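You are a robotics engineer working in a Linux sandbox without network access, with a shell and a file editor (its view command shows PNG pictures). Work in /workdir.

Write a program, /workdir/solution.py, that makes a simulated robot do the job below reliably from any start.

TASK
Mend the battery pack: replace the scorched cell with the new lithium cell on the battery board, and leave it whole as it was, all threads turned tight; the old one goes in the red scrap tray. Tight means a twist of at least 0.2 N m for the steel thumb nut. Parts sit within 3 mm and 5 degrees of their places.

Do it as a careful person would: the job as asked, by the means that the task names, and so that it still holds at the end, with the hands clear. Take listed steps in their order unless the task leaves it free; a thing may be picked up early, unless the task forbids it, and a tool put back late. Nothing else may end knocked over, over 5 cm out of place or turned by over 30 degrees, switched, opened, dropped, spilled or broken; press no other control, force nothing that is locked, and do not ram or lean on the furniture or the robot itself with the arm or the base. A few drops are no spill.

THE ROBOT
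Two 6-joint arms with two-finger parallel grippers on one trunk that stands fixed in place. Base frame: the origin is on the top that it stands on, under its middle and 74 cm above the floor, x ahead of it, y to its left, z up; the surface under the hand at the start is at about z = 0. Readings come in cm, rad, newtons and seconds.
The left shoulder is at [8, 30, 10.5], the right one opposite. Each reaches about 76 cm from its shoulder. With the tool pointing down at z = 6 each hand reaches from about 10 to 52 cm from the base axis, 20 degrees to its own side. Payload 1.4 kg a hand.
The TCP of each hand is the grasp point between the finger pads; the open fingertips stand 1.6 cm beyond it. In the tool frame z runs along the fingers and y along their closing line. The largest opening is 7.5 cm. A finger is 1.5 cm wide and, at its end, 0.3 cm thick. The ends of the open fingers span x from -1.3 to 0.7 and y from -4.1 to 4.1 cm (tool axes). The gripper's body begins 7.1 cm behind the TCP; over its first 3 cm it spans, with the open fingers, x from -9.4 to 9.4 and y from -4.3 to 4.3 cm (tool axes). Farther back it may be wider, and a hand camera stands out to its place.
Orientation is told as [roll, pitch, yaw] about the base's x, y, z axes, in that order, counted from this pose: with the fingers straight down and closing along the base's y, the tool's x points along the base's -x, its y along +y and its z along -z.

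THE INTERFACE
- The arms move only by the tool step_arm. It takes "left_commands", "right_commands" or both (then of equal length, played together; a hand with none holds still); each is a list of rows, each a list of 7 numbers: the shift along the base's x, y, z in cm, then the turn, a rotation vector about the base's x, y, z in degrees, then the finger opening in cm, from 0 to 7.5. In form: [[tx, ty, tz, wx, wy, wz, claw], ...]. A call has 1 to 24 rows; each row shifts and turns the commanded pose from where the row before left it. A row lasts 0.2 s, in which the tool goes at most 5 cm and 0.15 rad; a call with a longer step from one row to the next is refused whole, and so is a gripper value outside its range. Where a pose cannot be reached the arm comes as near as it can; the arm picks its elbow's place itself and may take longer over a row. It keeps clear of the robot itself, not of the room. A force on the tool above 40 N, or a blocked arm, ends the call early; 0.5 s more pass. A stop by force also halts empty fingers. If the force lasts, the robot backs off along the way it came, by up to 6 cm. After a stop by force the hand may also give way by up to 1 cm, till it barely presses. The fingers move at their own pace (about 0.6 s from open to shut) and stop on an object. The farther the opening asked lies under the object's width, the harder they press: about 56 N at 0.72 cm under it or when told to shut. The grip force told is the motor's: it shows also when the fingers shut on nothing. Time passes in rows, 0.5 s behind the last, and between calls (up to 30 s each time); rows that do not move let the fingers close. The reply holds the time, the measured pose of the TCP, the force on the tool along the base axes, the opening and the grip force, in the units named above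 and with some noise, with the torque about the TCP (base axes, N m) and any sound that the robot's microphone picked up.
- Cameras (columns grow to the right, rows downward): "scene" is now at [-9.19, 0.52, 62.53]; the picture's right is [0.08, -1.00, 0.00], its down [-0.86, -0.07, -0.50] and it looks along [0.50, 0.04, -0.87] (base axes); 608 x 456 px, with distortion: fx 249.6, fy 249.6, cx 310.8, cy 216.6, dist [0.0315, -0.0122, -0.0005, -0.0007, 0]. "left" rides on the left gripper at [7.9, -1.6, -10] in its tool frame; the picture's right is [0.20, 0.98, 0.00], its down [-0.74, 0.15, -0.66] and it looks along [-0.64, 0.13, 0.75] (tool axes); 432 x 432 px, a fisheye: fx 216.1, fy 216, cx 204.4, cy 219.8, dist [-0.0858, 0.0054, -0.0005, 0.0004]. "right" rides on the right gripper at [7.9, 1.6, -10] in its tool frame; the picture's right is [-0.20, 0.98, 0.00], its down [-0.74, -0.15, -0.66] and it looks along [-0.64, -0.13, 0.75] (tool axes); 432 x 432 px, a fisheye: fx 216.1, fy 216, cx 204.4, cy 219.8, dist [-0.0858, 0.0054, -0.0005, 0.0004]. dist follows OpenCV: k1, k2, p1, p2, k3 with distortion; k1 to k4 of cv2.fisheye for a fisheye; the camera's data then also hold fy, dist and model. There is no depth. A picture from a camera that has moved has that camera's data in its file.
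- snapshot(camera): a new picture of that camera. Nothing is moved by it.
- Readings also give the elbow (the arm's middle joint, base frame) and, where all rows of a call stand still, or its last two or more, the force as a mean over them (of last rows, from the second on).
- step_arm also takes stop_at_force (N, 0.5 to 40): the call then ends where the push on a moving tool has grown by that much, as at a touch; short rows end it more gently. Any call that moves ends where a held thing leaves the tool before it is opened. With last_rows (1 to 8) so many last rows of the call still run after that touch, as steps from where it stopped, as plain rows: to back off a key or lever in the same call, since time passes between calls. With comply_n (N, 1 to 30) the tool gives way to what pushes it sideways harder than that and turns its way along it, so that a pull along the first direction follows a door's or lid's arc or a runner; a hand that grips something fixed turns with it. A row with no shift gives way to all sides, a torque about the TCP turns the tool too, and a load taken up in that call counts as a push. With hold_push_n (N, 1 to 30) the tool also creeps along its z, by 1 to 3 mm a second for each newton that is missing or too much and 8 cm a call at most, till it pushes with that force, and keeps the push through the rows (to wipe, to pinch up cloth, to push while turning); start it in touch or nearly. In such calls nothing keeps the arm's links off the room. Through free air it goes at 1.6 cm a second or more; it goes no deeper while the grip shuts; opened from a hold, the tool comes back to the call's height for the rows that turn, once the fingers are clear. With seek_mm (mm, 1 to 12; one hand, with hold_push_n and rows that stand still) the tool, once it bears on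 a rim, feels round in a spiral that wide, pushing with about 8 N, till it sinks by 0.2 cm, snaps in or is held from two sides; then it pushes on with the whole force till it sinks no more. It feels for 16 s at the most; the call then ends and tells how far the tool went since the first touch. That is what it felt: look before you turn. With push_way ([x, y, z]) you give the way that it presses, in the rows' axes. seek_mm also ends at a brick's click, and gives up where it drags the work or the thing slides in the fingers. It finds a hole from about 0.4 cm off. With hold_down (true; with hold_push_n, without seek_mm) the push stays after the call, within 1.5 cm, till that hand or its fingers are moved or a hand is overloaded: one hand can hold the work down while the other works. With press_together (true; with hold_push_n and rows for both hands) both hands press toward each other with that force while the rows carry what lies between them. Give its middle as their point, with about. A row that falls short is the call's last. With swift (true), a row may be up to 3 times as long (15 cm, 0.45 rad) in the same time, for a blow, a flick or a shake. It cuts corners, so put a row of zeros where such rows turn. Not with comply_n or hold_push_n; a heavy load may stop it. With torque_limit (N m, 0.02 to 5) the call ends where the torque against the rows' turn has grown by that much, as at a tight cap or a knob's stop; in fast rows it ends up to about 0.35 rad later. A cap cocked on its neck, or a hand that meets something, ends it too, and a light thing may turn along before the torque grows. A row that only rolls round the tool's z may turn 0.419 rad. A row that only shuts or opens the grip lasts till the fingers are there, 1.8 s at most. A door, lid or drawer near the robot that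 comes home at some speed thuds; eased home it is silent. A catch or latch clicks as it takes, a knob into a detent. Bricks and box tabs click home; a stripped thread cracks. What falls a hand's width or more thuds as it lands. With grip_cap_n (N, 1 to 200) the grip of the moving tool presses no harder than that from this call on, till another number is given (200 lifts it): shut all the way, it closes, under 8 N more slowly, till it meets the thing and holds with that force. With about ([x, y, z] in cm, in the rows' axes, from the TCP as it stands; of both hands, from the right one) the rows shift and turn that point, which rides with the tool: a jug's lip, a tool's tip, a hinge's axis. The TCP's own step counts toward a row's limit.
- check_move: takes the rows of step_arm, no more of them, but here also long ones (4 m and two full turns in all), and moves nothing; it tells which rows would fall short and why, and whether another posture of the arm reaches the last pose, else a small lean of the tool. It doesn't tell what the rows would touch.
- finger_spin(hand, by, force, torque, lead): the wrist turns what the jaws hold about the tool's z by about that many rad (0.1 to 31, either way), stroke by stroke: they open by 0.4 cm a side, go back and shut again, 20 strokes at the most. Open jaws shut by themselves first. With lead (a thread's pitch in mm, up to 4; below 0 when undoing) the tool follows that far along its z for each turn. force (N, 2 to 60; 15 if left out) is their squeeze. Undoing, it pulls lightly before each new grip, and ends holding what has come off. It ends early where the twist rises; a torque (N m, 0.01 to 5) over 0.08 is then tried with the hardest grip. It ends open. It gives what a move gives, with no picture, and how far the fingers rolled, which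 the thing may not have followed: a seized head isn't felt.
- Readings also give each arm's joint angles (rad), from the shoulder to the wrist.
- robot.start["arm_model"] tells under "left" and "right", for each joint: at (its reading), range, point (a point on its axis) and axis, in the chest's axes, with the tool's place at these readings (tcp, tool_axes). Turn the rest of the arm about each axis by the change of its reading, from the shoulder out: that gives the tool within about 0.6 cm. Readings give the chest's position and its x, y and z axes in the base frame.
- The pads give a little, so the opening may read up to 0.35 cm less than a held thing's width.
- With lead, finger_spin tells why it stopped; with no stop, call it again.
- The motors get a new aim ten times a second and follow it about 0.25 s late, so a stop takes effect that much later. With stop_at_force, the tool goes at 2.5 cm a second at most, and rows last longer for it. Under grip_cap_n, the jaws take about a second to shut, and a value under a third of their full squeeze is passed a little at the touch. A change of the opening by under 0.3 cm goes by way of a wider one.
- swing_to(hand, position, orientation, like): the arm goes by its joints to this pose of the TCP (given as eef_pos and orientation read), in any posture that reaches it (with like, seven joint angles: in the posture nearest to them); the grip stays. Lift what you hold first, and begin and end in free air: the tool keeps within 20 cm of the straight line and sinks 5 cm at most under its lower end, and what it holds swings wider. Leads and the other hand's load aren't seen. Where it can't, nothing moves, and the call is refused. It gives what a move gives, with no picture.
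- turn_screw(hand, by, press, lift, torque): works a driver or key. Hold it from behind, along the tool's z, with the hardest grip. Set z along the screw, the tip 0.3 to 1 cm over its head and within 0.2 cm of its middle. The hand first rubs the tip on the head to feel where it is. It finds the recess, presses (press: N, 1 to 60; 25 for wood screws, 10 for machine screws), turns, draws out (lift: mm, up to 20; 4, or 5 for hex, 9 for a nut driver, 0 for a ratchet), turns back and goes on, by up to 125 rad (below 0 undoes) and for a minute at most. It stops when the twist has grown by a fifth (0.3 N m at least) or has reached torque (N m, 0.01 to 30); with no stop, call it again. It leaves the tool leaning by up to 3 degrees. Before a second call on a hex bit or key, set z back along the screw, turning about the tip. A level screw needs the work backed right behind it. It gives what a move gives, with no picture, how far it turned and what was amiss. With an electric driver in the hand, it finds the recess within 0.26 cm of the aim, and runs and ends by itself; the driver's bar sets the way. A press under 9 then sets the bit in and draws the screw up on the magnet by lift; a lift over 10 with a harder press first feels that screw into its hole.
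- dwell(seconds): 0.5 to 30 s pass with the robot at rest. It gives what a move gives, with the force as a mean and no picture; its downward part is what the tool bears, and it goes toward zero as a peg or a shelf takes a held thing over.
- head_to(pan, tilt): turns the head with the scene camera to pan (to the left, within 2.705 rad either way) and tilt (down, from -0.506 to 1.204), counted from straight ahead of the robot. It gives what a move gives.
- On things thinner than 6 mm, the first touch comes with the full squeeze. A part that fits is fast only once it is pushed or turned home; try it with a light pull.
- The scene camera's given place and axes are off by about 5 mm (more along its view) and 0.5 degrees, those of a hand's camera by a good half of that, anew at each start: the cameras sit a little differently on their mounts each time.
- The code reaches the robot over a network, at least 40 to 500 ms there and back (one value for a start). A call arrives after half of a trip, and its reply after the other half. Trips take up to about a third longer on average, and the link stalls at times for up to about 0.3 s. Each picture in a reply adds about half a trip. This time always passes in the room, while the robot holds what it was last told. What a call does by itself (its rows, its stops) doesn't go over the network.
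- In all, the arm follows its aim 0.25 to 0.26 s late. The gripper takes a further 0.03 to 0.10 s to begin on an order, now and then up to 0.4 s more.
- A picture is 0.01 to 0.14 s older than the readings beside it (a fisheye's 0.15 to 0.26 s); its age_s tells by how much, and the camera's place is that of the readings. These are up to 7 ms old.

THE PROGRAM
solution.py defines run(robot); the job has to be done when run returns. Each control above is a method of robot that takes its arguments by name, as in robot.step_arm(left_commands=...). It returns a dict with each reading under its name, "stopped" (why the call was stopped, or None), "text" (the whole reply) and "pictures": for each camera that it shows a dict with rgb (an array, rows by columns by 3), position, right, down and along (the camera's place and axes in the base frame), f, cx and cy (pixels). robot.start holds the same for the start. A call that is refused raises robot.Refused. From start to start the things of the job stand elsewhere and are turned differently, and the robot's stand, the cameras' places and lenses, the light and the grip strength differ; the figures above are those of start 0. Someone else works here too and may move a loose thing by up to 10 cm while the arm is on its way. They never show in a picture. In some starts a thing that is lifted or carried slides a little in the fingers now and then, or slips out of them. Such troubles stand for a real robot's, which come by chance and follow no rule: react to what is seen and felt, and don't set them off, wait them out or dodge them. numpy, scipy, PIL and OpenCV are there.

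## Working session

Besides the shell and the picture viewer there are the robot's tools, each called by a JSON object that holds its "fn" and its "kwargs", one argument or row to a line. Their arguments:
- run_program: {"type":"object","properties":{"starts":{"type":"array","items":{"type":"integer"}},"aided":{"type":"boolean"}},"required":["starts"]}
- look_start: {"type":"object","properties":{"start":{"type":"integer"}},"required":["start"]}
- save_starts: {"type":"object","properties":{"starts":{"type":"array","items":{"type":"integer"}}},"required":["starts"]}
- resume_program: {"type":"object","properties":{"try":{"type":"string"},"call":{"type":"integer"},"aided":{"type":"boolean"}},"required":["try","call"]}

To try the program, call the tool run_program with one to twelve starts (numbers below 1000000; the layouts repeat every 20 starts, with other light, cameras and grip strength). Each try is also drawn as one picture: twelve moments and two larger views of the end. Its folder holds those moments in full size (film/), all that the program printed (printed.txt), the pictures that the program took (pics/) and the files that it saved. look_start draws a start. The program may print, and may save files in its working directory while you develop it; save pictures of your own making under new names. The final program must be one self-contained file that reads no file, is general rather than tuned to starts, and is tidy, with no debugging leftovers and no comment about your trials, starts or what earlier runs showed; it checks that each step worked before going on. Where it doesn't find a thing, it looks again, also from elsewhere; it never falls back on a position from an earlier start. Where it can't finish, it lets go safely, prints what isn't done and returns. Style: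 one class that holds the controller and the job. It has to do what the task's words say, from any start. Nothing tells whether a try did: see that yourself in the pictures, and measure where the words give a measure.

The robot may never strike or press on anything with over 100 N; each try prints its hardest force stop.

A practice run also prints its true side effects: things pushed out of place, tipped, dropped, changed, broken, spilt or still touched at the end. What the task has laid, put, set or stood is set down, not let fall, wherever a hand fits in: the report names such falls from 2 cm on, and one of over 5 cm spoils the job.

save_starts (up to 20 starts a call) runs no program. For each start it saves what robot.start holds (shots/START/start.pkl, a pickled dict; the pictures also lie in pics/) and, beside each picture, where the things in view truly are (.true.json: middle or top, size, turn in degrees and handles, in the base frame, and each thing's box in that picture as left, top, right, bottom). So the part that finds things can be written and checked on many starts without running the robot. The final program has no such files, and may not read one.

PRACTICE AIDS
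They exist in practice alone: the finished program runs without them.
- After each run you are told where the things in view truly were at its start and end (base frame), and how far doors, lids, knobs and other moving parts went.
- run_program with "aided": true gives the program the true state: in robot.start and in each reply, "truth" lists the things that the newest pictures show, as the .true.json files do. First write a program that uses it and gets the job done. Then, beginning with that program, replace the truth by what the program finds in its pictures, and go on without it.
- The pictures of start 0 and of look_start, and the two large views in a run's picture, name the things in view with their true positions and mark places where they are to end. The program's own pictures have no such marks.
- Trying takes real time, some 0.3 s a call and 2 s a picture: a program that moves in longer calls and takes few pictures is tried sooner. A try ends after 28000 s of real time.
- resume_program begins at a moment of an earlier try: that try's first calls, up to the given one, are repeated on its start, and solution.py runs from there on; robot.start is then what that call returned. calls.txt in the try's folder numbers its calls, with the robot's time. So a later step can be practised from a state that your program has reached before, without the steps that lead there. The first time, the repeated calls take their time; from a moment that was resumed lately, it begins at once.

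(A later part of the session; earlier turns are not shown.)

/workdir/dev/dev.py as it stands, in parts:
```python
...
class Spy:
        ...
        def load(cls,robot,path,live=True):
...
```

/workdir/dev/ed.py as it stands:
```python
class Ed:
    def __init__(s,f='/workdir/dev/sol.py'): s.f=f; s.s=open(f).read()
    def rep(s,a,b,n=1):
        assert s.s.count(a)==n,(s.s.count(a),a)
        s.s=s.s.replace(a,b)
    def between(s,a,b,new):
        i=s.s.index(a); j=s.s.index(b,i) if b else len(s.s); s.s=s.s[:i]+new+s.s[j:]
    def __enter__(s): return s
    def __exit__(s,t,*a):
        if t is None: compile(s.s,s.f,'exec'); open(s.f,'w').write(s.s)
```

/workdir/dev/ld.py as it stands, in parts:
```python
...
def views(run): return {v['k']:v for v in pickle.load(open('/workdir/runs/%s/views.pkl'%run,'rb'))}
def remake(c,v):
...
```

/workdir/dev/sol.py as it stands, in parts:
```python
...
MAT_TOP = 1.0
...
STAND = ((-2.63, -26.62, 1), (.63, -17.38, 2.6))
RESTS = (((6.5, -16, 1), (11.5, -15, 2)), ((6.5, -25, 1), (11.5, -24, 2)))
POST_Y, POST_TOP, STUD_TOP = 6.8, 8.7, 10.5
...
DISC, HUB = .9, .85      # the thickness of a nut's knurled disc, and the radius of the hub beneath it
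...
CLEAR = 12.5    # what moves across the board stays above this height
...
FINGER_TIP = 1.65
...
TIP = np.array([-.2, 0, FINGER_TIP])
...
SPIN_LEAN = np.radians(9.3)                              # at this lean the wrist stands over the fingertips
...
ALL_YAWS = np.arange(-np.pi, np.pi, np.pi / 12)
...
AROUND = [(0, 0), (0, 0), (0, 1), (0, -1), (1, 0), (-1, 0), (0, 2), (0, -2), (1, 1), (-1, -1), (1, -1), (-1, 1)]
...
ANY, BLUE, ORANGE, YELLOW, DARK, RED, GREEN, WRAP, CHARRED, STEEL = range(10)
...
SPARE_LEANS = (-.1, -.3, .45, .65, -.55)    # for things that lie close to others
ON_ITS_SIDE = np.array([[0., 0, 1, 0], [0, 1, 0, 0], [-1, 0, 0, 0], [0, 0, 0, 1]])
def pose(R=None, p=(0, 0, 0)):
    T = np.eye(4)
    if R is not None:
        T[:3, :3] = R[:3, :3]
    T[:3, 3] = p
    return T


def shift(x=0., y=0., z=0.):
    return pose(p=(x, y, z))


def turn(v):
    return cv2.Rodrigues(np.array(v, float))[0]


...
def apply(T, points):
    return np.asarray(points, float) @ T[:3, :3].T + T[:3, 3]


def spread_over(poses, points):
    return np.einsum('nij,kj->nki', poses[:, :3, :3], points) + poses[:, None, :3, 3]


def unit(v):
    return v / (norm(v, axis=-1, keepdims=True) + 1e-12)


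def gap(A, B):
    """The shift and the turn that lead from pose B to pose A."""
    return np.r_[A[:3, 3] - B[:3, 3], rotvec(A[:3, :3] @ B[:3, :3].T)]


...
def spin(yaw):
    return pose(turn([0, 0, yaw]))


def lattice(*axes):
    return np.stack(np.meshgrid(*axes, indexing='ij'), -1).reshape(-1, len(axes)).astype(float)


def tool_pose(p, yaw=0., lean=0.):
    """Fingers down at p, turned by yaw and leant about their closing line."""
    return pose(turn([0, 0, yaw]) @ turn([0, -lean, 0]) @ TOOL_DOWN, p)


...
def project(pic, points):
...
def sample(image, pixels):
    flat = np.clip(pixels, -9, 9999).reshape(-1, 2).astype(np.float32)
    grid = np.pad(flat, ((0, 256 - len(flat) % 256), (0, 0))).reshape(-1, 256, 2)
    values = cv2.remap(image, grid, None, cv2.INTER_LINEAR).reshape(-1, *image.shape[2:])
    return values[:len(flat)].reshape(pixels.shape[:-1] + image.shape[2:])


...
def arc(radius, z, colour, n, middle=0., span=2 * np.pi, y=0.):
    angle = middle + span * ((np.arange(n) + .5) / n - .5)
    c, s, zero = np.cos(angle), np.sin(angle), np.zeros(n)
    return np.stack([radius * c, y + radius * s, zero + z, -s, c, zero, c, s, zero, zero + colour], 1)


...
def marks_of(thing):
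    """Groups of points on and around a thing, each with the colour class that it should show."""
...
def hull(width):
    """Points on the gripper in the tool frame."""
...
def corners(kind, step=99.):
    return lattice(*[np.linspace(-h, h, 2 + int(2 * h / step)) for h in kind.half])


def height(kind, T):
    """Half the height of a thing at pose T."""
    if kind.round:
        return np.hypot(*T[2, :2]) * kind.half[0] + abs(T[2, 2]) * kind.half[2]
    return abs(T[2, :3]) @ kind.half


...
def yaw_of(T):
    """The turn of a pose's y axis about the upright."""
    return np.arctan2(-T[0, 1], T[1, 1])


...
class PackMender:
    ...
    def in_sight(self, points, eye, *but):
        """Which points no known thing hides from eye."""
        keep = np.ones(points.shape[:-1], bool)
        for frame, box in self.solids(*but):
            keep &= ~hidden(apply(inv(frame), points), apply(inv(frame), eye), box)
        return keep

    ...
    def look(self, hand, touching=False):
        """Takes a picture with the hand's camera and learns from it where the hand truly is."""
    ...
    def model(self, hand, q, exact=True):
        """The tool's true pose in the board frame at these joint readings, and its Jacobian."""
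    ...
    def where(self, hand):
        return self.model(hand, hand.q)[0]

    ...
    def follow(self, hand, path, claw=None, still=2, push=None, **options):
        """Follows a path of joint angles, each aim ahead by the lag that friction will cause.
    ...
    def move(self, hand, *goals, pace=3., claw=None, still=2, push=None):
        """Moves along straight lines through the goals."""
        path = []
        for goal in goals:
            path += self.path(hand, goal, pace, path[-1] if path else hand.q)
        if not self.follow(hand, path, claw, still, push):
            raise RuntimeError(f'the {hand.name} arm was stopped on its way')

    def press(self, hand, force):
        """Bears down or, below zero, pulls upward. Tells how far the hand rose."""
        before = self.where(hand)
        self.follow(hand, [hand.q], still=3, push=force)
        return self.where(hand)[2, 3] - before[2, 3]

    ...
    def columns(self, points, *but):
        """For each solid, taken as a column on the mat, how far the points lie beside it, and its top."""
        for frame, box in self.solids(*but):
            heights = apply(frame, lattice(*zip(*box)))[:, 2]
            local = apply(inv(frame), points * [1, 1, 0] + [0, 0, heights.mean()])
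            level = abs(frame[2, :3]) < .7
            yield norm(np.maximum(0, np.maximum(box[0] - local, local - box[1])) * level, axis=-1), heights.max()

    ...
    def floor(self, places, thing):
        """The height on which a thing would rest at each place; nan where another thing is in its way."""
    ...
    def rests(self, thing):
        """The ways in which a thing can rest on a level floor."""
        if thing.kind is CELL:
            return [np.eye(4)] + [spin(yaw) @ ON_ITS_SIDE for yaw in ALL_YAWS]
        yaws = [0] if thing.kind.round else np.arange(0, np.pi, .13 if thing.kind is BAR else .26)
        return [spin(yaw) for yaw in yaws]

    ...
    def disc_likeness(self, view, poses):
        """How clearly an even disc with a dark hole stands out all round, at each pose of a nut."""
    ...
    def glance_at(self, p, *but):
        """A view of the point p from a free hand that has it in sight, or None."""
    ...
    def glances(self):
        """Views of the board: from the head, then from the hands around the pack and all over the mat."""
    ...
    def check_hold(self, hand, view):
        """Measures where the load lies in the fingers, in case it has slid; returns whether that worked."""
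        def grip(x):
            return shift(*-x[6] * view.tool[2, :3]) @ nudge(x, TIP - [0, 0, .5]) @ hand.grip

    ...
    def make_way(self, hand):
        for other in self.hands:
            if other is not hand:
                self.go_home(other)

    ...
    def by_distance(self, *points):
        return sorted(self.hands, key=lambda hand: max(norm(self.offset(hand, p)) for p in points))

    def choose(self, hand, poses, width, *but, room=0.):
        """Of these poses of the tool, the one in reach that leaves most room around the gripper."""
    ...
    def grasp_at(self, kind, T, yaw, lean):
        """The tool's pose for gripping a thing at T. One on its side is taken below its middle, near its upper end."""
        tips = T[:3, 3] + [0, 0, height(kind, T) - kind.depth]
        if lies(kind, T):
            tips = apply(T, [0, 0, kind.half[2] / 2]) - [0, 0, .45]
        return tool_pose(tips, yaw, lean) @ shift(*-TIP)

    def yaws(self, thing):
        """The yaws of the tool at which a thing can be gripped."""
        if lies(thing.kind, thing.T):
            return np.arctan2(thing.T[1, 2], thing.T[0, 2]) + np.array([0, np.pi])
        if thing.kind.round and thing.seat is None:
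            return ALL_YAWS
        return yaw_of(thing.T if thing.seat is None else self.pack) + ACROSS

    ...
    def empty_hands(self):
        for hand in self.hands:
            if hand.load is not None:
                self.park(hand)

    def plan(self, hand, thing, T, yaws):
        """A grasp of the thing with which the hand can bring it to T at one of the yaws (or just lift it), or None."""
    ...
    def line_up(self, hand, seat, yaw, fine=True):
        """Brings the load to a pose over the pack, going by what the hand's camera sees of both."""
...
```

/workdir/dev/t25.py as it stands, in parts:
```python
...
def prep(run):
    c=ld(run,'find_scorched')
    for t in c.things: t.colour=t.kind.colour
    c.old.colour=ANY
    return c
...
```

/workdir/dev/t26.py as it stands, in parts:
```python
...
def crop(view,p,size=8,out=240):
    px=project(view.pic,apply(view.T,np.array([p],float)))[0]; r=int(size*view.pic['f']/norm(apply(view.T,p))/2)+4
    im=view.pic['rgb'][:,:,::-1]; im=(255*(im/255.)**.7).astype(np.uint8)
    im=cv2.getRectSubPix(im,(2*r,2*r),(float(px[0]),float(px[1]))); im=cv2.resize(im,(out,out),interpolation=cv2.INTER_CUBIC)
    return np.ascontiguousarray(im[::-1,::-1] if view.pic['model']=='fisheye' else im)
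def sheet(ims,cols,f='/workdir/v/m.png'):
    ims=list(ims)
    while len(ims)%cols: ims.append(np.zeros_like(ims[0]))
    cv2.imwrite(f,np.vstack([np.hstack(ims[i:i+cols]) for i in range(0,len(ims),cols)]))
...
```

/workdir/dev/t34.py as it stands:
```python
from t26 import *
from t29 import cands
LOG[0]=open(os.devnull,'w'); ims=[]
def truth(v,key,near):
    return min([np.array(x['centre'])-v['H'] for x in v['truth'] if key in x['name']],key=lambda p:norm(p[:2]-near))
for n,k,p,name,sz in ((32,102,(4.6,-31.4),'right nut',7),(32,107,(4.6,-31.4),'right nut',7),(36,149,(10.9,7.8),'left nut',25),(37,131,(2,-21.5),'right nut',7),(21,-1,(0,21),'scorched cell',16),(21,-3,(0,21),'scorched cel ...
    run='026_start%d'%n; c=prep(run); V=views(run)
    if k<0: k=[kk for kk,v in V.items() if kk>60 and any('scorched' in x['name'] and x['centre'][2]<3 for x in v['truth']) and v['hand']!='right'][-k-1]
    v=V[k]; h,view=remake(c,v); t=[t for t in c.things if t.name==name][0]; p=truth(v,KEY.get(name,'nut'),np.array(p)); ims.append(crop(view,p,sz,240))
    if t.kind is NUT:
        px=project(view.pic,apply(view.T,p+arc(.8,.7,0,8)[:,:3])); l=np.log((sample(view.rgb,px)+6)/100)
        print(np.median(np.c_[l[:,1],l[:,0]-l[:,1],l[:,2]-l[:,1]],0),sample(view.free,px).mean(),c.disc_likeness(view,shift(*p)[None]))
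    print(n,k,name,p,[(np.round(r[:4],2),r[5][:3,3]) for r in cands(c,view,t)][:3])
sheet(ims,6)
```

```bash
cd /workdir/dev; cat slips.py; python3 slips.py 024; python3 slips.py 026; python3 t34.py
```

```text
import sys,re,pickle,glob,numpy as np
np.set_printoptions(suppress=True,precision=1,linewidth=200)
for d in sorted(glob.glob('/workdir/runs/%s_start*'%sys.argv[1])):
    L=open(d+'/log.txt').read().split('\n'); mv=pickle.load(open(d+'/moves.pkl','rb'))
    calls=open(d+'/calls.txt').read().split('\n')
    for i,l in enumerate(L):
        if l.startswith('TROUBLE') and 'slipped' in l:
            n=int(re.search(r'# (\d+)',l).group(1)); print(d[-7:],l[8:].replace('RuntimeError','').replace(' slipped out of the fingers',''))
            for x in L[max(0,i-4):i]:
                if x.startswith(' look'): print('     look',re.search(r'TCP (\[.*?\])',x).group(1),re.search(r' w .*',x).group(0))
                elif x.startswith('   #'): print('    ',x[:150])
                elif x.startswith('   hold'): print('    ',re.sub(r'  +',' ',x)[:95])
start20 take_off_contactbar ('the contact bar') # 268 t 524.6
      hold 56 contact bar True [(154, 0.82), (155, 0.83)] d [ 0.01 0. -0.01] [-0.1 -0. 0. ] [-0.44 0
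     look [-9.09 12.51  4.49]  w 2.59 # 266 t 521.7
      hold 58 contact bar False [(32, 0.17), (46, 0.25)] d [0. 0. 0.] [0. 0. 0.] [-9.09 11.89 3.27] 
        #267 step_arm {} | stopped in row 1 (left hand): the held thing left the tool; the commanded pose is now the measured one |  | w 0.03 g 21.7 F [-0.
start20 screw_on_rightnut ('the right nut') # 474 t 819.5
     look [ -9.63 -14.07   3.04]  w 2.59 # 471 t 812.8
        #473 step_arm {} | stopped in row 9 (right hand): the held thing left the tool; the commanded pose is now the measured one |  | w 0.11 g 0.1 F [0.3
start20 screw_on_rightnut ('the right nut') # 495 t 846.2
     look [ -7.66 -14.4    2.9 ]  w 2.6 # 488 t 835.6
     look [ -7.72 -14.28  14.24]  w 2.59 # 491 t 840.7
      hold 166 right nut True [(7, 0.18), (25, 0.66)] d [0.14 0. 0.15] [-0.1 1.7 0. ] [ -7.82 -13.95
        #494 step_arm {} | stopped in row 7 (right hand): the held thing left the tool; the commanded pose is now the measured one | heard: thud | w 0.05 g
start21 insert_contactbar ('the contact bar') # 467 t 713.0
     look [  0.6  -33.15   3.02]  w 2.55 # 460 t 704.0
     look [ -0.08 -33.58  14.52]  w 2.51 # 463 t 708.3
      hold 156 contact bar True [(155, 0.82), (152, 0.81)] d [-0. 0. -0.] [ 0. 0.2 -0.2] [ 0.51 -33.
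        #466 step_arm {} | stopped in row 9 (right hand): the held thing left the tool; the commanded pose is now the measured one | heard: thud | w 0.02 g
start21 insert_contactbar ('the contact bar') # 512 t 782.2
     look [  0.5  -33.37   2.94]  w 2.55 # 509 t 777.0
        #511 step_arm {} | stopped in row 8 (right hand): the held thing left the tool; the commanded pose is now the measured one |  | w 0.0 g 0.2 F [1.2,
start22 take_off_rightnut ('the right nut') # 129 t 234.2
     look [-0.3  -6.46 12.35]  w 4.42 # 123 t 226.5
     look [-0.24 -7.25 12.35]  w 0.01 # 128 t 232.3
start24 take_off_leftnut ('the left nut') # 342 t 608.2
     look [-2.61  8.74 12.33]  w 1.89 # 340 t 605.4
        #341 step_arm {} | stopped in row 2 (left hand): the held thing left the tool; the commanded pose is now the measured one |  | w 0.02 g 0.0 F [0.0,
start24 scrap ('the scorched cell') # 403 t 683.0
     look [-0.71 -0.57 14.13]  w 4.15 # 394 t 671.3
     look [-1.1  -0.09 11.53]  w 4.15 # 396 t 673.3
     look [-1.06 -0.39  8.24]  w 1.76 # 402 t 680.7
start25 take_off_leftnut ('the left nut') # 269 t 511.1
     look [-0.84  7.01 12.18]  w 4.43 # 261 t 499.9
     look [-0.75  6.81 11.89]  w 0.48 # 268 t 508.9
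start26 take_off_rightnut ('the right nut') # 111 t 211.7
     look [-0.35 -7.2  12.47]  w 2.61 # 103 t 201.6
     look [-0.32 -7.2  14.81]  w 2.61 # 107 t 206.0
      hold 22 right nut True [(28, 0.74), (28, 0.74)] d [-0.02 -0.02 -0.01] [-0. 0. 0.] [ 0.08 -6.78
        #110 step_arm {} | stopped in row 10 (right hand): the held thing left the tool; the commanded pose is now the measured one |  | w 0.01 g 25.0 F [-
start26 screw_on_leftnut ('the left nut') # 733 t 1127.5
     look [-9.59 13.93  5.31]  w 4.98 # 726 t 1118.5
     look [-9.41 13.98  2.92]  w 2.58 # 732 t 1125.1
start27 take_off_rightnut ('the right nut') # 127 t 240.1
     look [-0.27 -6.32 12.22]  w 4.43 # 122 t 232.4
     look [-0.41 -7.01 12.21]  w 0.0 # 126 t 238.1
start28 screw_on_leftnut ('the left nut') # 561 t 899.8
     look [-8.68  1.39  5.24]  w 4.99 # 554 t 891.5
     look [-8.43  0.79  3.94]  w 2.28 # 560 t 897.8
start37 take_off_contactbar ('the contact bar') # 267 t 484.0
     look [ 0.47 -0.31 12.77]  w 2.53 # 261 t 477.1
     look [ 0.56 -0.26 14.63]  w 2.53 # 263 t 478.8
      hold 55 contact bar True [(153, 0.81), (155, 0.82)] d [0. 0. 0.] [0. 0. 0.] [ 0.59 0.25 13.08]
        #266 step_arm {} | stopped in row 8 (right hand): the held thing left the tool; the commanded pose is now the measured one | heard: thud | w 0.04 g
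start37 screw_on_rightnut ('the right nut') # 384 t 630.0
     look [  5.53 -31.26   3.01]  w 2.64 # 378 t 618.7
     look [  5.44 -31.18  14.48]  w 2.57 # 381 t 623.5
      hold 107 right nut True [(26, 0.68), (27, 0.73)] d [0. 0. 0.] [0. 0. 0.] [ 5.82 -31.24 13.17] 
        #383 step_arm {} | stopped in row 17 (right hand): the held thing left the tool; the commanded pose is now the measured one | heard: thud | w 0.0 g
[-0.56  0.21 -0.16] 1.0 [0.72]
32 102 right nut [  4.7 -31.4   1.7] []
[-0.6   0.21 -0.16] 1.0 [0.71]
32 107 right nut [  4.7 -31.4   1.7] [(array([ 0.34,  0.26,  0.34, 19.  ]), array([ 22.97, -16.5 ,   0.7 ]))]
[ 0.25  0.19 -0.11] 1.0 [0.91]
36 149 left nut [10.9  7.8  1.7] [(array([ 1.  ,  1.  ,  0.86, 48.  ]), array([11.08,  7.59,  1.7 ])), (array([ 0.43,  0.19,  0.39, 22.  ]), array([ 1.23,  2.99, 10.4 ])), (array([ 0.42,  0.  ,  0.27, 12.  ]), array([-19.58,  37.45,   0.7 ]))]
[-0.23  0.18 -0.12] 1.0 [0.6]
37 131 right nut [  2.3 -21.6   1.7] [(array([ 0.57,  0.5 ,  0.43, 20.  ]), array([  2.28, -21.57,   1.7 ])), (array([ 0.49,  0.26,  0.66, 37.  ]), array([23.57,  9.12,  0.7 ])), (array([ 0.46,  0.43,  0.68, 25.  ]), array([23.14, -3.81,  0.7 ]))]
21 71 scorched cell [ 0.  20.7  2.3] [(array([ 0.65,  0.41,  0.26, 12.  ]), array([ 0.95, 19.08,  2.3 ])), (array([ 0.64,  0.5 ,  0.24, 18.  ]), array([ 0.41, 21.27,  2.3 ])), (array([ 0.58,  0.48,  0.34, 31.  ]), array([-3.24, 22.22,  4.7 ]))]
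21 75 scorched cell [ 0.  20.7  2.3] [(array([ 0.77,  0.54,  0.51, 35.  ]), array([-2.75, 20.07,  4.65])), (array([ 0.77,  0.75,  0.25, 18.  ]), array([ 0.12, 20.85,  2.3 ])), (array([ 0.66,  0.32,  0.43, 20.  ]), array([-2.48, 22.09,  2.3 ]))]
```

View /workdir/v/m.png

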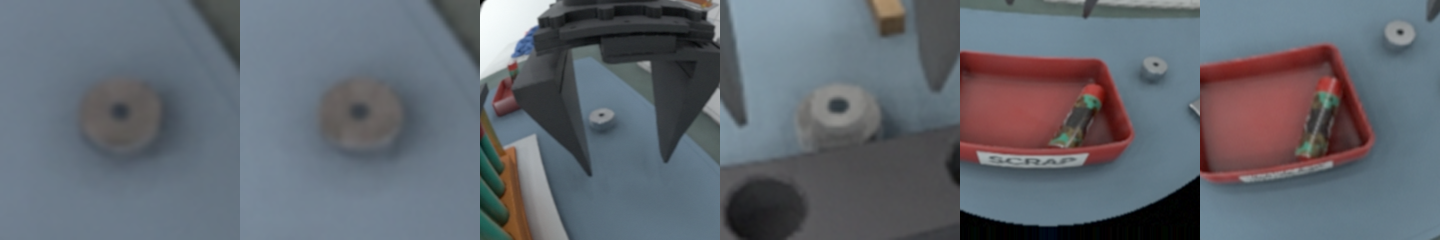

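```bash
cd /workdir/dev; cat > t35.py <<'E'
from t26 import *
LOG[0]=open(os.devnull,'w'); ims=[]
for run in ['026_start21','024_start24','026_start33','026_start34','026_start38']:
    c=prep(run); V=views(run); n=0; last=-99
    for k,v in V.items():
        s=[x for x in v['truth'] if 'scorched' in x['name']]
        if not s or v.get('load')=='scorched cell': continue
        p=np.array(s[0]['centre'])-v['H']
        if abs(p[1])<5 and abs(p[0])<2 and abs(p[2]-5.5)<.3: continue
        if v['hand'] is None and k-last<10: continue
        h,view=remake(c,v); px=project(view.pic,apply(view.T,p[None]))
        if sample(view.free,px)[0]<.9: continue
        if v['hand'] is None: last=k
        elif norm(apply(view.T,p))>32: continue
        im=crop(view,p,9,200); cv2.putText(im,'%s %d t%d'%(run[-2:],k,s[0]['tilt']),(3,14),0,.5,(0,255,255),1); ims.append(im); n+=1
        if n>=(10 if run[-2:] in('21','24') else 3): break
sheet(ims[:28],7)
E
python3 t35.py
```

```text
(no output)
```

View /workdir/v/m.png

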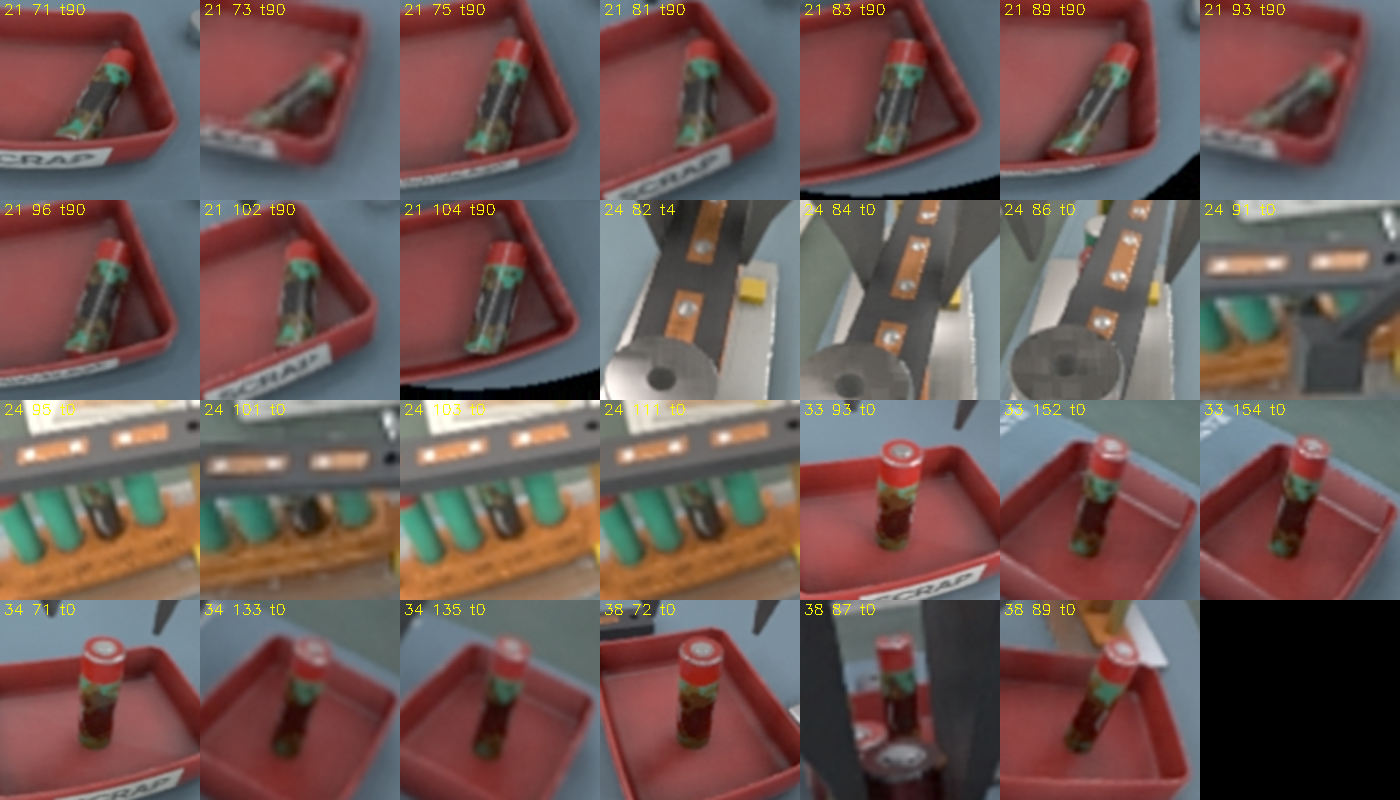

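```bash
cd /workdir/dev; cat > t36.py <<'E'
from t26 import *
LOG[0]=open(os.devnull,'w')
def trueT(x,H):
    return np.array(x['centre'])-H
rows=[]
for run in ['026_start21','026_start33','026_start34','026_start38','026_start35','026_start39','026_start20','026_start26']:
    c=prep(run); V=views(run); n=0; last=-99
    for k,v in V.items():
        s=[x for x in v['truth'] if 'scorched' in x['name']]
        if not s or v.get('load')=='scorched cell': continue
        p=np.array(s[0]['centre'])-v['H']
        if p[1]<10: continue
        h,view=remake(c,v); px=project(view.pic,apply(view.T,p[None]))
        if sample(view.free,px)[0]<.9: continue
        if v['hand'] is not None and norm(apply(view.T,p))>32: continue
        T=shift(*p)
        if s[0]['tilt']>45:
            if n==0: print(s[0])
            sc=[(sample(view.maps[CHARRED],project(view.pic,apply(view.T@T@spin(y)@ON_ITS_SIDE,lattice([0],[0],np.linspace(-1.5,.5,6))))).mean()+sample(view.maps[GREEN],project(view.pic,apply(view.T@T@spin(y)@ON_ITS_SIDE,lattice([0],[0],[1.3,1.5,-2.8])))).mean(),y) for y in np.arange(-np.pi,np.pi,.05)]
            T=T@spin(max(sc)[1])@ON_ITS_SIDE
        zs=np.arange(-3,3.1,.5); eye=inv(view.T@T)[:3,3]
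        pts=lattice([0],[0],zs); pts+=.9*unit((eye-pts)*[1,1,0])
        l=np.log((sample(view.rgb,project(view.pic,apply(view.T@T,pts)))+6)/100)
        n+=1
        if n<3 or v['hand'] is None and n<6:
            print(run[-2:],k,v['hand']); print('  g',l[:,1]); print('  r-g',l[:,0]-l[:,1]); print('  g-b',l[:,1]-l[:,2])
E
python3 t36.py | head -70
```

```text
{'name': 'scorched cell', 'centre': [27.0, 17.7, 2.3], 'size': [1.8, 1.8, 6.5], 'yaw': -121.0, 'tilt': 90, 'foot_top_z': [1.0, 3.6]}
21 71 left
  g [-0.58 -1.54 -2.08 -2.24 -1.52 -1.77 -0.93 -1.01 -0.88 -0.57 -0.79 -0.8  -0.75]
  r-g [0.85 1.44 1.56 1.52 0.91 0.73 0.33 0.23 0.19 0.45 0.98 1.07 1.1 ]
  g-b [0.09 0.18 0.16 0.12 0.2  0.15 0.19 0.13 0.12 0.16 0.14 0.16 0.14]
21 73 None
  g [-0.79 -1.   -1.93 -1.74 -1.25 -0.94 -0.63 -0.78 -0.69 -0.66 -0.65 -0.64 -0.65]
  r-g [0.73 0.98 1.37 1.03 0.58 0.34 0.3  0.53 0.85 1.02 1.06 1.07 1.09]
  g-b [0.07 0.12 0.13 0.14 0.13 0.12 0.13 0.13 0.14 0.14 0.14 0.15 0.16]
33 93 left
  g [-1.05 -1.12 -1.86 -2.2  -2.08 -2.02 -2.03 -1.15 -0.85 -0.04 -1.22 -1.09 -0.24]
  r-g [0.61 0.63 1.05 1.25 1.2  1.22 1.33 0.84 0.52 0.06 1.81 1.69 0.8 ]
  g-b [0.63 0.77 0.59 0.27 0.28 0.26 0.36 0.65 0.61 0.39 0.32 0.2  0.13]
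33 152 right
  g [-1.15 -0.87 -1.35 -1.75 -2.22 -2.13 -2.17 -1.11 -0.25 -0.31 -0.99 -1.35 -0.28]
  r-g [ 0.76  0.25  0.73  1.02  1.31  1.25  1.19  0.3  -0.23 -0.17  1.24  1.78  0.84]
  g-b [0.5  0.52 0.71 0.5  0.17 0.16 0.26 0.37 0.35 0.39 0.32 0.19 0.11]
34 71 left
  g [-1.18 -1.22 -1.6  -2.29 -2.24 -2.06 -2.15 -1.29 -1.06 -0.48 -0.98 -1.3  -0.76]
  r-g [ 0.74  0.52  0.8   1.27  1.26  1.16  1.22  0.58  0.44 -0.01  1.21  1.67  1.09]
  g-b [0.42 0.83 0.63 0.21 0.22 0.24 0.16 0.27 0.31 0.42 0.26 0.18 0.15]
34 133 right
  g [-1.48 -1.35 -1.7  -2.17 -2.45 -2.46 -2.4  -1.31 -0.53 -0.5  -1.22 -1.41 -0.24]
  r-g [ 0.85  0.41  0.8   1.17  1.37  1.4   1.28  0.36 -0.16  0.07  1.37  1.67  0.71]
  g-b [0.46 0.52 0.58 0.47 0.22 0.08 0.18 0.41 0.4  0.41 0.34 0.17 0.11]
38 72 left
  g [-1.4  -1.59 -2.02 -2.44 -2.41 -2.28 -2.46 -1.76 -1.52 -0.51 -1.6  -1.73 -0.8 ]
  r-g [0.81 0.74 1.08 1.42 1.4  1.26 1.36 0.98 0.85 0.03 1.8  1.99 1.01]
  g-b [0.42 0.65 0.53 0.15 0.1  0.17 0.03 0.56 0.75 0.45 0.43 0.42 0.12]
38 87 right
  g [-0.09  0.19 -0.55 -1.96 -2.18 -2.24 -2.38 -1.63 -1.08 -0.56 -1.19 -1.39 -0.28]
  r-g [ 0.2   0.2   0.43  0.93  0.77  0.97  1.21  0.8   0.28 -0.12  1.25  1.56  0.69]
  g-b [0.1  0.1  0.11 0.22 0.1  0.16 0.08 0.4  0.43 0.35 0.25 0.16 0.1 ]
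35 73 left
  g [-1.15 -1.29 -2.08 -2.31 -2.14 -1.48 -1.19 -0.96 -1.   -0.3  -1.38 -1.3  -0.26]
  r-g [ 0.51  0.58  1.09  1.3   1.2   0.63  0.33  0.38  0.36 -0.06  1.69  1.61  0.59]
  g-b [0.53 0.74 0.44 0.14 0.19 0.14 0.14 0.28 0.33 0.39 0.2  0.17 0.11]
35 75 None
  g [-1.33 -1.64 -1.94 -2.16 -1.99 -1.7  -1.52 -1.23 -0.86 -0.7  -0.89 -1.13 -0.29]
  r-g [1.04 0.97 1.05 1.2  1.09 0.85 0.69 0.5  0.35 0.45 0.87 1.24 0.78]
  g-b [0.33 0.47 0.47 0.33 0.17 0.12 0.18 0.29 0.39 0.4  0.33 0.17 0.13]
39 70 left
  g [-1.36 -1.35 -1.87 -2.35 -2.27 -1.93 -2.34 -1.55 -1.37 -0.56 -1.44 -1.41 -0.6 ]
  r-g [0.72 0.64 1.01 1.35 1.32 1.08 1.42 0.92 0.84 0.21 1.8  1.86 0.99]
  g-b [0.49 0.83 0.56 0.18 0.29 0.23 0.23 0.69 0.83 0.64 0.52 0.34 0.16]
39 128 right
  g [-1.51 -1.39 -1.73 -2.19 -2.44 -2.4  -2.46 -1.22 -0.47 -0.48 -1.23 -1.39 -0.18]
  r-g [ 0.84  0.48  0.91  1.28  1.43  1.41  1.35  0.27 -0.24 -0.03  1.37  1.66  0.7 ]
  g-b [0.59 0.55 0.59 0.46 0.17 0.16 0.14 0.43 0.4  0.41 0.29 0.14 0.11]
20 71 left
  g [-1.42 -1.68 -2.34 -2.25 -2.13 -2.23 -1.96 -1.43 -1.   -0.62 -1.5  -1.28 -0.38]
  r-g [0.64 0.88 1.36 1.28 1.23 1.32 1.13 0.84 0.39 0.45 1.73 1.51 0.59]
  g-b [0.66 0.55 0.12 0.19 0.23 0.2  0.49 0.65 0.48 0.32 0.2  0.13 0.1 ]
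20 90 left
  g [-1.44 -0.97 -1.28 -1.41 -1.46 -1.31 -1.56 -1.36 -0.71 -0.4  -1.41 -1.3  -0.06]
  r-g [0.81 0.33 0.65 0.89 0.91 0.79 0.96 0.87 0.36 0.14 1.6  1.53 0.57]
  g-b [0.47 0.4  0.46 0.26 0.18 0.18 0.31 0.72 0.62 0.38 0.34 0.15 0.12]
26 71 left
  g [-1.23 -1.28 -1.83 -2.35 -2.29 -2.1  -2.22 -1.42 -1.29 -0.44 -1.38 -1.38 -0.29]
  r-g [0.67 0.58 0.94 1.28 1.31 1.16 1.22 0.85 0.79 0.18 1.82 1.87 0.77]
  g-b [0.58 0.82 0.63 0.32 0.2  0.21 0.34 0.66 0.83 0.6  0.42 0.22 0.13]
26 90 left
  g [-1.65 -1.35 -1.48 -2.23 -2.35 -2.25 -2.13 -1.52 -0.92 -0.47 -1.4  -1.73 -0.1 ]
  r-g [1.03 0.67 0.87 1.47 1.59 1.49 1.39 1.01 0.61 0.33 1.69 2.1  0.66]
  g-b [0.52 0.62 0.6  0.37 0.15 0.19 0.39 0.71 0.81 0.51 0.47 0.44 0.13]
```

```bash
cd /workdir; python3 - <<'E'
import json,pickle,numpy as np
np.set_printoptions(suppress=True,precision=2,linewidth=200)
import glob
for n in (0,1,2,3):
    t=json.load(open(glob.glob('shots/%d/pics/*scene*.true.json'%n)[0]))
    t=t if isinstance(t,list) else t.get('things',t)
    H=[x for x in t if x['name']=='battery board'][0]['centre']
    print(n,H)
    for x in t:
        if n==0 or not any(k in x['name'] for k in('cell','nut','bar','board','tray')): print('   ',x['name'],np.array(x['centre'])-[H[0]-3,H[1],0],x['size'],x['yaw'],x['tilt'])
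st=pickle.load(open('shots/0/start.pkl','rb'))
print(np.array(st['arm_model']['left']['range']))
E
```

```text
0 [35.0, 2.0, 1.3]
    lithium cell [0.  3.6 5.5] [1.8, 1.8, 6.5] -90.0 0
    lithium cell [0.  1.2 5.5] [1.8, 1.8, 6.5] -90.0 180
    lithium cell [  4.6 -12.3   4.3] [1.8, 1.8, 6.5] -96.0 0
    lithium cell [ 0.  -3.6  5.5] [1.8, 1.8, 6.5] -90.0 180
    contact bar [0.  0.  9.2] [16.4, 2.6, 1.0] -90.0 0
    steel thumb nut [ 0.   6.8 10.4] [2.7, 2.7, 1.4] -90.0 0
    steel thumb nut [ 0.  -6.8 10.4] [2.7, 2.7, 1.4] -90.0 0
    scorched cell [ 0.  -1.2  5.5] [1.8, 1.8, 6.5] -90.0 0Traceback (most recent call last):
  File "<stdin>", line 10, in <module>
KeyError: 'centre'
```

View /workdir/start0/pics/000_scene.png

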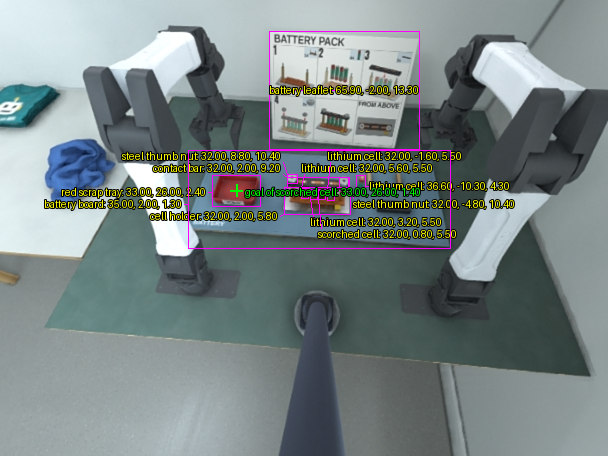

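```bash
cd /workdir/dev; cp sol.py sol_026.py; cat > e6.py <<'E'
from ed import Ed
with Ed() as e:
    e.rep("""POST_Y, POST_TOP,""","""LEAFLET = ((23, -26, 0), (44, 26, 26))
POST_Y, POST_TOP,""")
    e.rep("""TIP = np.array([-.2, 0, FINGER_TIP])
""","""TIP = np.array([-.2, 0, FINGER_TIP])
PAD = TIP - [0, 0, .6]
""")
    e.rep("CHARRED, STEEL = range(10)","CHARRED, MOTTLED, STEEL = range(11)")
    e.between("# Kinds of things:","TRAY_PARTS =",'''# Kinds of things: half sizes, the colour class inside their edges and the step of a search for them; the leans and
# the depth of the fingers on them, and how far they may turn in the grip. One that is round about z has rims (radius,
# z), a waist where it is gripped when it has toppled, and tilts at which it can be set down. A cell's z points to plus.
NUT = Record(half=np.array([1.3, 1.3, .7]), colour=ANY, step=.35, leans=(SPIN_LEAN,), depth=1.15, skew=.07,
             round=True, rims=((1.3, .7), (1.3, .7 - DISC), (HUB, -.7)), waist=.25, tilts=(0, .3, 1.85))
CELL = Record(half=np.array([.9, .9, 3.25]), colour=WRAP, step=.5, leans=(.4, .25, .1), depth=2., skew=.25,
              round=True, rims=((.9, 3.25), (.9, -3.25)), waist=1.6, tilts=(0, np.pi / 2))
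BAR = Record(half=np.array([1.3, 8.2, .5]), colour=ANY, step=.5, leans=(.25, .1), depth=.75, skew=.25, round=False)
TRAY = Record(half=np.array([4.5, 6., 1.4]), colour=RED, step=1., round=False)
''')
    e.between("ON_ITS_SIDE = np","\n\ndef pose(","RIGHTING_LEANS = (-.6, .72)                 # the gripper's body comes near the floor at these\n")
    e.rep('''def lattice(*axes):''','''def tilted(angle):
    return pose(turn([0, angle, 0]))


def lattice(*axes):''')
    e.between("def marks_of(thing):","    around = box_outline",'''def marks_of(thing):
    """Groups of points on and around a thing, each with the colour class that it should show."""
    kind = thing.kind
    x, y, z = kind.half
    if kind is CELL:
        ring = arc(2.1, 0, ANY, 8)[:, :3]
        parts = ([((-2, -1, 0, 1), GREEN)] if thing.colour == WRAP else
                 [((-2.8, -2.5, 1.2, 1.5), MOTTLED), ((-1.3, -.8, -.3, .2), CHARRED)])
        return [*[(lattice([0], [0], heights), colour) for heights, colour in parts], (arc(.6, 2.6, ANY, 6)[:, :3], RED),
                (np.vstack([ring - [0, 0, 2], ring + [0, 0, 1]]), -parts[0][1])]
    if kind is NUT:
        return [(arc(.9, kind.waist, ANY, 8)[:, :3], STEEL)]
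''')
    e.between("def height(kind, T):","def yaw_of(T):",'''def height(kind, T):
    """How high the middle of a thing at pose T is over the floor on which it rests."""
    if kind.round:
        return max(np.hypot(*T[2, :2]) * radius - T[2, 2] * z for radius, z in kind.rims)
    return abs(T[2, :3]) @ kind.half


def lies(kind, T):
    """Whether a round thing is on its side."""
    return kind.round and abs(T[2, 2]) < .8


def toppled(kind, T):
    return kind.round and T[2, 2] < .8


def near_side(T, points, eye):
    """Moves points from the axis of a cell at the poses T to the side that faces eye."""
    axis = T[..., None, :3, 2]
    return points + CELL.half[0] * unit(np.cross(axis, np.cross(eye - points, axis)))


''')
    e.rep("CHARRED: expit((-g - 1.25) / .12), DARK: expit((-g - .4) / .1),","CHARRED: expit((-g - .8) / .1), DARK: expit((-g - .4) / .1),\n                MOTTLED: expit((g - b - .27) / .03) * expit((1.05 - r + g) / .08),")
    e.rep("* expit((g + .48) / .07)}","* expit((g + .85) / .07)}")
    e.rep("for box in (STAND, *RESTS)]\n        solids +=","for box in (STAND, *RESTS, LEAFLET)]\n        solids +=")
    e.between("    def move(self, hand, *goals","    def press(self",'''    def move(self, hand, *goals, pace=3., claw=None, still=2, push=None):
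        """Moves along straight lines through the goals."""
        path = []
        for goal in goals:
            path += self.path(hand, goal, pace, path[-1] if path else hand.q)
        off = gap(goals[-1], self.model(hand, path[-1])[0])
        if norm(off[:3]) > 1. or norm(off[3:]) > .6:
            raise RuntimeError(f'a pose is out of reach for the {hand.name} arm')
        if not self.follow(hand, path, claw, still, push):
            raise RuntimeError(f'the {hand.name} arm was stopped on its way')

''')
    e.rep('''        if norm(gap(goal, b)[:3]) > 1. or norm(gap(goal, b)[3:]) > .6:
            raise RuntimeError(f'a pose is out of reach for the {hand.name} arm')
''','')
    e.between("    def rests(self, thing):","    def disc_likeness",'''    def rests(self, thing):
        """The ways in which a thing can rest on a level floor."""
        if thing.kind is CELL:
            return [np.eye(4)] + [spin(yaw) @ tilted(np.pi / 2) for yaw in ALL_YAWS]
        if thing.kind is NUT:
            sideways = [spin(yaw) @ tilted(tilt) for tilt in (np.pi / 2, .84) for yaw in ALL_YAWS[::2]]
            return [np.eye(4), tilted(np.pi), *sideways]
        return [spin(yaw) for yaw in np.arange(0, np.pi, .13 if thing.kind is BAR else .26)]

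    def likeness(self, view, thing, poses, strict=False):
        """How much the picture looks like the thing at each pose, from 0 to 1; if strict, hidden parts are left out."""
        score, eye = np.ones(len(poses)), inv(view.T)[:3, 3]
        for marks, colour in marks_of(thing):
            hopeful = score > .15
            points = spread_over(poses[hopeful], marks)
            if thing.kind is CELL and not marks[:, :2].any():
                points = near_side(poses[hopeful], points, eye)
            pixels = project(view.pic, apply(view.T, points))
            seen = sample(view.free, pixels) * (not strict or self.in_sight(points, eye, thing))
            score[hopeful] *= (sample(view.maps[colour], pixels) * seen).sum(1) / seen.sum(1).clip(.7 * len(marks))
        if thing.kind is NUT:
            score[score > .15] *= self.disc_likeness(view, poses[score > .15])
        return score * (score > .15)

''')
    e.rep('''        points = apply(cell.T, lattice([0], [0], heights))
        points += CELL.half[0] * unit((eye - points) * [1, 1, 0])
''','''        points = near_side(cell.T, apply(cell.T, lattice([0], [0], heights)), eye)
''')
    e.between("    def glance_at(self","    def glances(self",'''    def glance_at(self, p, *but):
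        """A view of the point p from a free hand that has it in sight, or None."""
        for lean, hand in [(lean, hand) for lean in (.2, .5) for hand in self.by_distance(p) if hand.load is None]:
            poses = [self.raised(hand, tool_pose(p + [0, 0, 7], yaw, lean)) for yaw in ALL_YAWS]
            poses = [T for T in poses if self.in_sight(p[None], (T @ inv(hand.mount))[:3, 3], *but)[0]]
            tool = self.choose(hand, poses, 7.5) if poses else None
            if tool is not None:
                self.travel(hand, tool, claw=7.5)
                return self.look(hand)
        return None

''')
    e.between("    def raised(self, hand, T):","    def make_way(self",'''    def bulk(self, hand):
        """Points on the gripper and its load, in the tool frame."""
        if hand.load is None:
            return hull(hand.claw)
        return np.vstack([hull(hand.width), apply(hand.grip, corners(hand.load.kind, 2.))])

    def raised(self, hand, T):
        """The tool's pose T, lifted till gripper and load clear everything."""
        return shift(z=max(0, CLEAR - apply(T, self.bulk(hand))[:, 2].min())) @ T

    def route(self, hand, goal):
        """Poses from over the hand's place to over the goal. A load stays low, so that it cannot fall far."""
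        start = self.where(hand)
        if hand.load is None:
            return [self.raised(hand, start), self.raised(hand, goal)]
        poses = np.array([start] + [self.model(hand, q)[0] for q in self.path(hand, goal, 2.5, hand.q)])
        points, places = spread_over(poses, self.bulk(hand)), poses[:, :3, 3]
        ground = np.max([top * (beside < 2.5) for beside, top in self.columns(points, hand.load)], 0)
        rises = (ground.clip(MAT_TOP + 1.2) + 1.8 - points[..., 2]).max(1)
        rises[[0, -1]] = rises[[0, -1]].clip(0)
        heights = (places[:, 2] + rises - 1.5 * norm(places[:, None, :2] - places[:, :2], axis=2)).max(1)
        return [pose(T, [*T[:2, 3], z]) for T, z in zip(poses, heights)]

    def travel(self, hand, goal, claw=None):
        """Goes to the goal at a height that clears everything, with the other hand out of the way."""
        self.make_way(hand)
        hand.away = True
        above, *onward = self.route(hand, goal)
        if above[2, 3] > self.where(hand)[2, 3] + .3:
            self.move(hand, above, pace=1.5, still=0)
        self.move(hand, *onward, goal, claw=claw)

    def rise(self, hand):
        self.move(hand, self.route(hand, self.where(hand))[0], pace=1.5)

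''')
    e.rep('''            self.move(hand, self.raised(hand, self.where(hand)), home)
''','''            self.move(hand, *self.route(hand, home))
''')
    e.between("    def grasp_at(self","    def yaws(self",'''    def grasp_at(self, kind, T, yaw, lean):
        """The tool's pose for gripping a thing at T."""
        if not toppled(kind, T):
            return tool_pose(T[:3, 3] + [0, 0, height(kind, T) - kind.depth], yaw, lean) @ shift(*-TIP)
        tool = tool_pose(apply(T, [0, 0, kind.waist]), yaw, lean) @ shift(*-PAD)
        lowest = apply(tool, [TIP - [.8, 0, 0], TIP + [.8, 0, 0]])[:, 2].min()
        return shift(z=max(0, T[2, 3] - height(kind, T) + .15 - lowest)) @ tool

''')
    e.rep("yaw, over = yaw_of(grasp), shift(z=kind.depth + 1.2)","yaw, over = yaw_of(grasp), shift(z=min(2 * height(kind, thing.T), 2.4 if kind is NUT else kind.depth) + 1.2)")
    e.rep('''        start, seat = self.where(hand), thing.seat
        hand.load, hand.grip, thing.seat = thing, inv(view.tool) @ thing.T, None
''','''        if thing.kind.round and not lies(thing.kind, thing.T):
            thing.T = thing.T @ spin(yaw_of(inv(thing.T) @ view.tool))
        start, seat = self.where(hand), thing.seat
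        hand.load, thing.seat = thing, None
        hand.grip = hand.first_grip = inv(view.tool) @ thing.T
''')
    e.between("        turns = [spin(yaw) for yaw in ([0]","            options = []\n            for rest in rests:",'''        for angle in kind.tilts if kind.round else np.linspace(0, np.pi, 5):
''')
    e.rep('''            for rest in rests:
                rest = shift(z=MAT_TOP''','''            for rest in map(tilted if kind.round else spin, {angle, -angle}):
                rest = shift(z=MAT_TOP''')
    e.between("    def plan(self, hand","        for group in groups if",'''    def plan(self, hand, thing, T, yaws):
        """A grasp of the thing with which the hand can bring it to T at one of the yaws (or just lift it), or None."""
        kind, claw, around = thing.kind, 2 * thing.kind.half[0] + 2.4, self.yaws(thing)
        if T is not None and abs(T[2, 2] - thing.T[2, 2]) > .2:
            return None
        groups = [[(yaw, lean) for yaw in around] for lean in kind.leans + SPARE_LEANS * (T is None)]
        if T is None and lies(kind, thing.T):
            groups[:0] = [[one] for one in zip(around, RIGHTING_LEANS)]
        elif T is None and toppled(kind, thing.T):
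            groups[:0] = [[(yaw, lean) for yaw in around] for lean in RIGHTING_LEANS]
''')
    e.rep('''        self.empty_hands()
        for _ in range(3):
            if thing.T is None:''','''        self.empty_hands()
        for _ in range(6):
            if thing.T is None:''')
    e.rep('''            self.check_hold(hand, view)
            T = self.pack @ seat
''','''            self.check_hold(hand, view)
            slid = gap(hand.grip, hand.first_grip)
            if norm(slid[:3]) > .6 * kind.depth or norm(slid[3:]) > kind.skew:
                raise RuntimeError(f'the {hand.load.name} has slid in the fingers')
            T = self.pack @ seat
''')
    e.rep('''        for x, y in AROUND:
            self.line_up(hand, shift(.12 * x, .12 * y) @ over, high)''','''        for x, y in AROUND[:4]:
            self.line_up(hand, shift(.12 * x, .12 * y) @ over, high)''')
    e.rep("if self.press(hand, -6) < .6:","if self.press(hand, -6) < .6 or hand.force[2] < -5:")
    e.rep("rest = ON_ITS_SIDE if lies(CELL, self.old.T) else np.eye(4)","rest = tilted(-np.sign(self.old.T[2, 0]) * np.pi / 2 * lies(CELL, self.old.T))")
    e.rep("load=None, grip=None,\n                      claw=7.5, away=False)","load=None, grip=None,\n                      first_grip=None, claw=7.5, away=False)")
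E
python3 e6.py; cd ..; grep -h "press -6" runs/02[56]*/log.txt | awk '{print $3,$0}' | sort -n | cut -c1-70 | awk 'NR%3==0' | head -40
```

```text
0.11    press -6 0.11 F [-0.6 -0.4 -6.7] # 414
0.16    press -6 0.16 F [ 0.2 -0.1 -6.2] # 522
0.21    press -6 0.21 F [-1.4  0.1 -8.8] # 381
0.27    press -6 0.27 F [-0.5  0.3 -9.2] # 555
0.33    press -6 0.33 F [-1.3 -0.2 -9.2] # 601
1.06    press -6 1.06 F [ 0.1 -0.7 -0.8] # 608
1.2    press -6 1.2 F [ 0.7  1.2 -1.4] # 639
1.46    press -6 1.46 F [ 0.2 -0.1 -1.9] # 579
1.6    press -6 1.6 F [ 0.5 -0.3 -1.5] # 655
```

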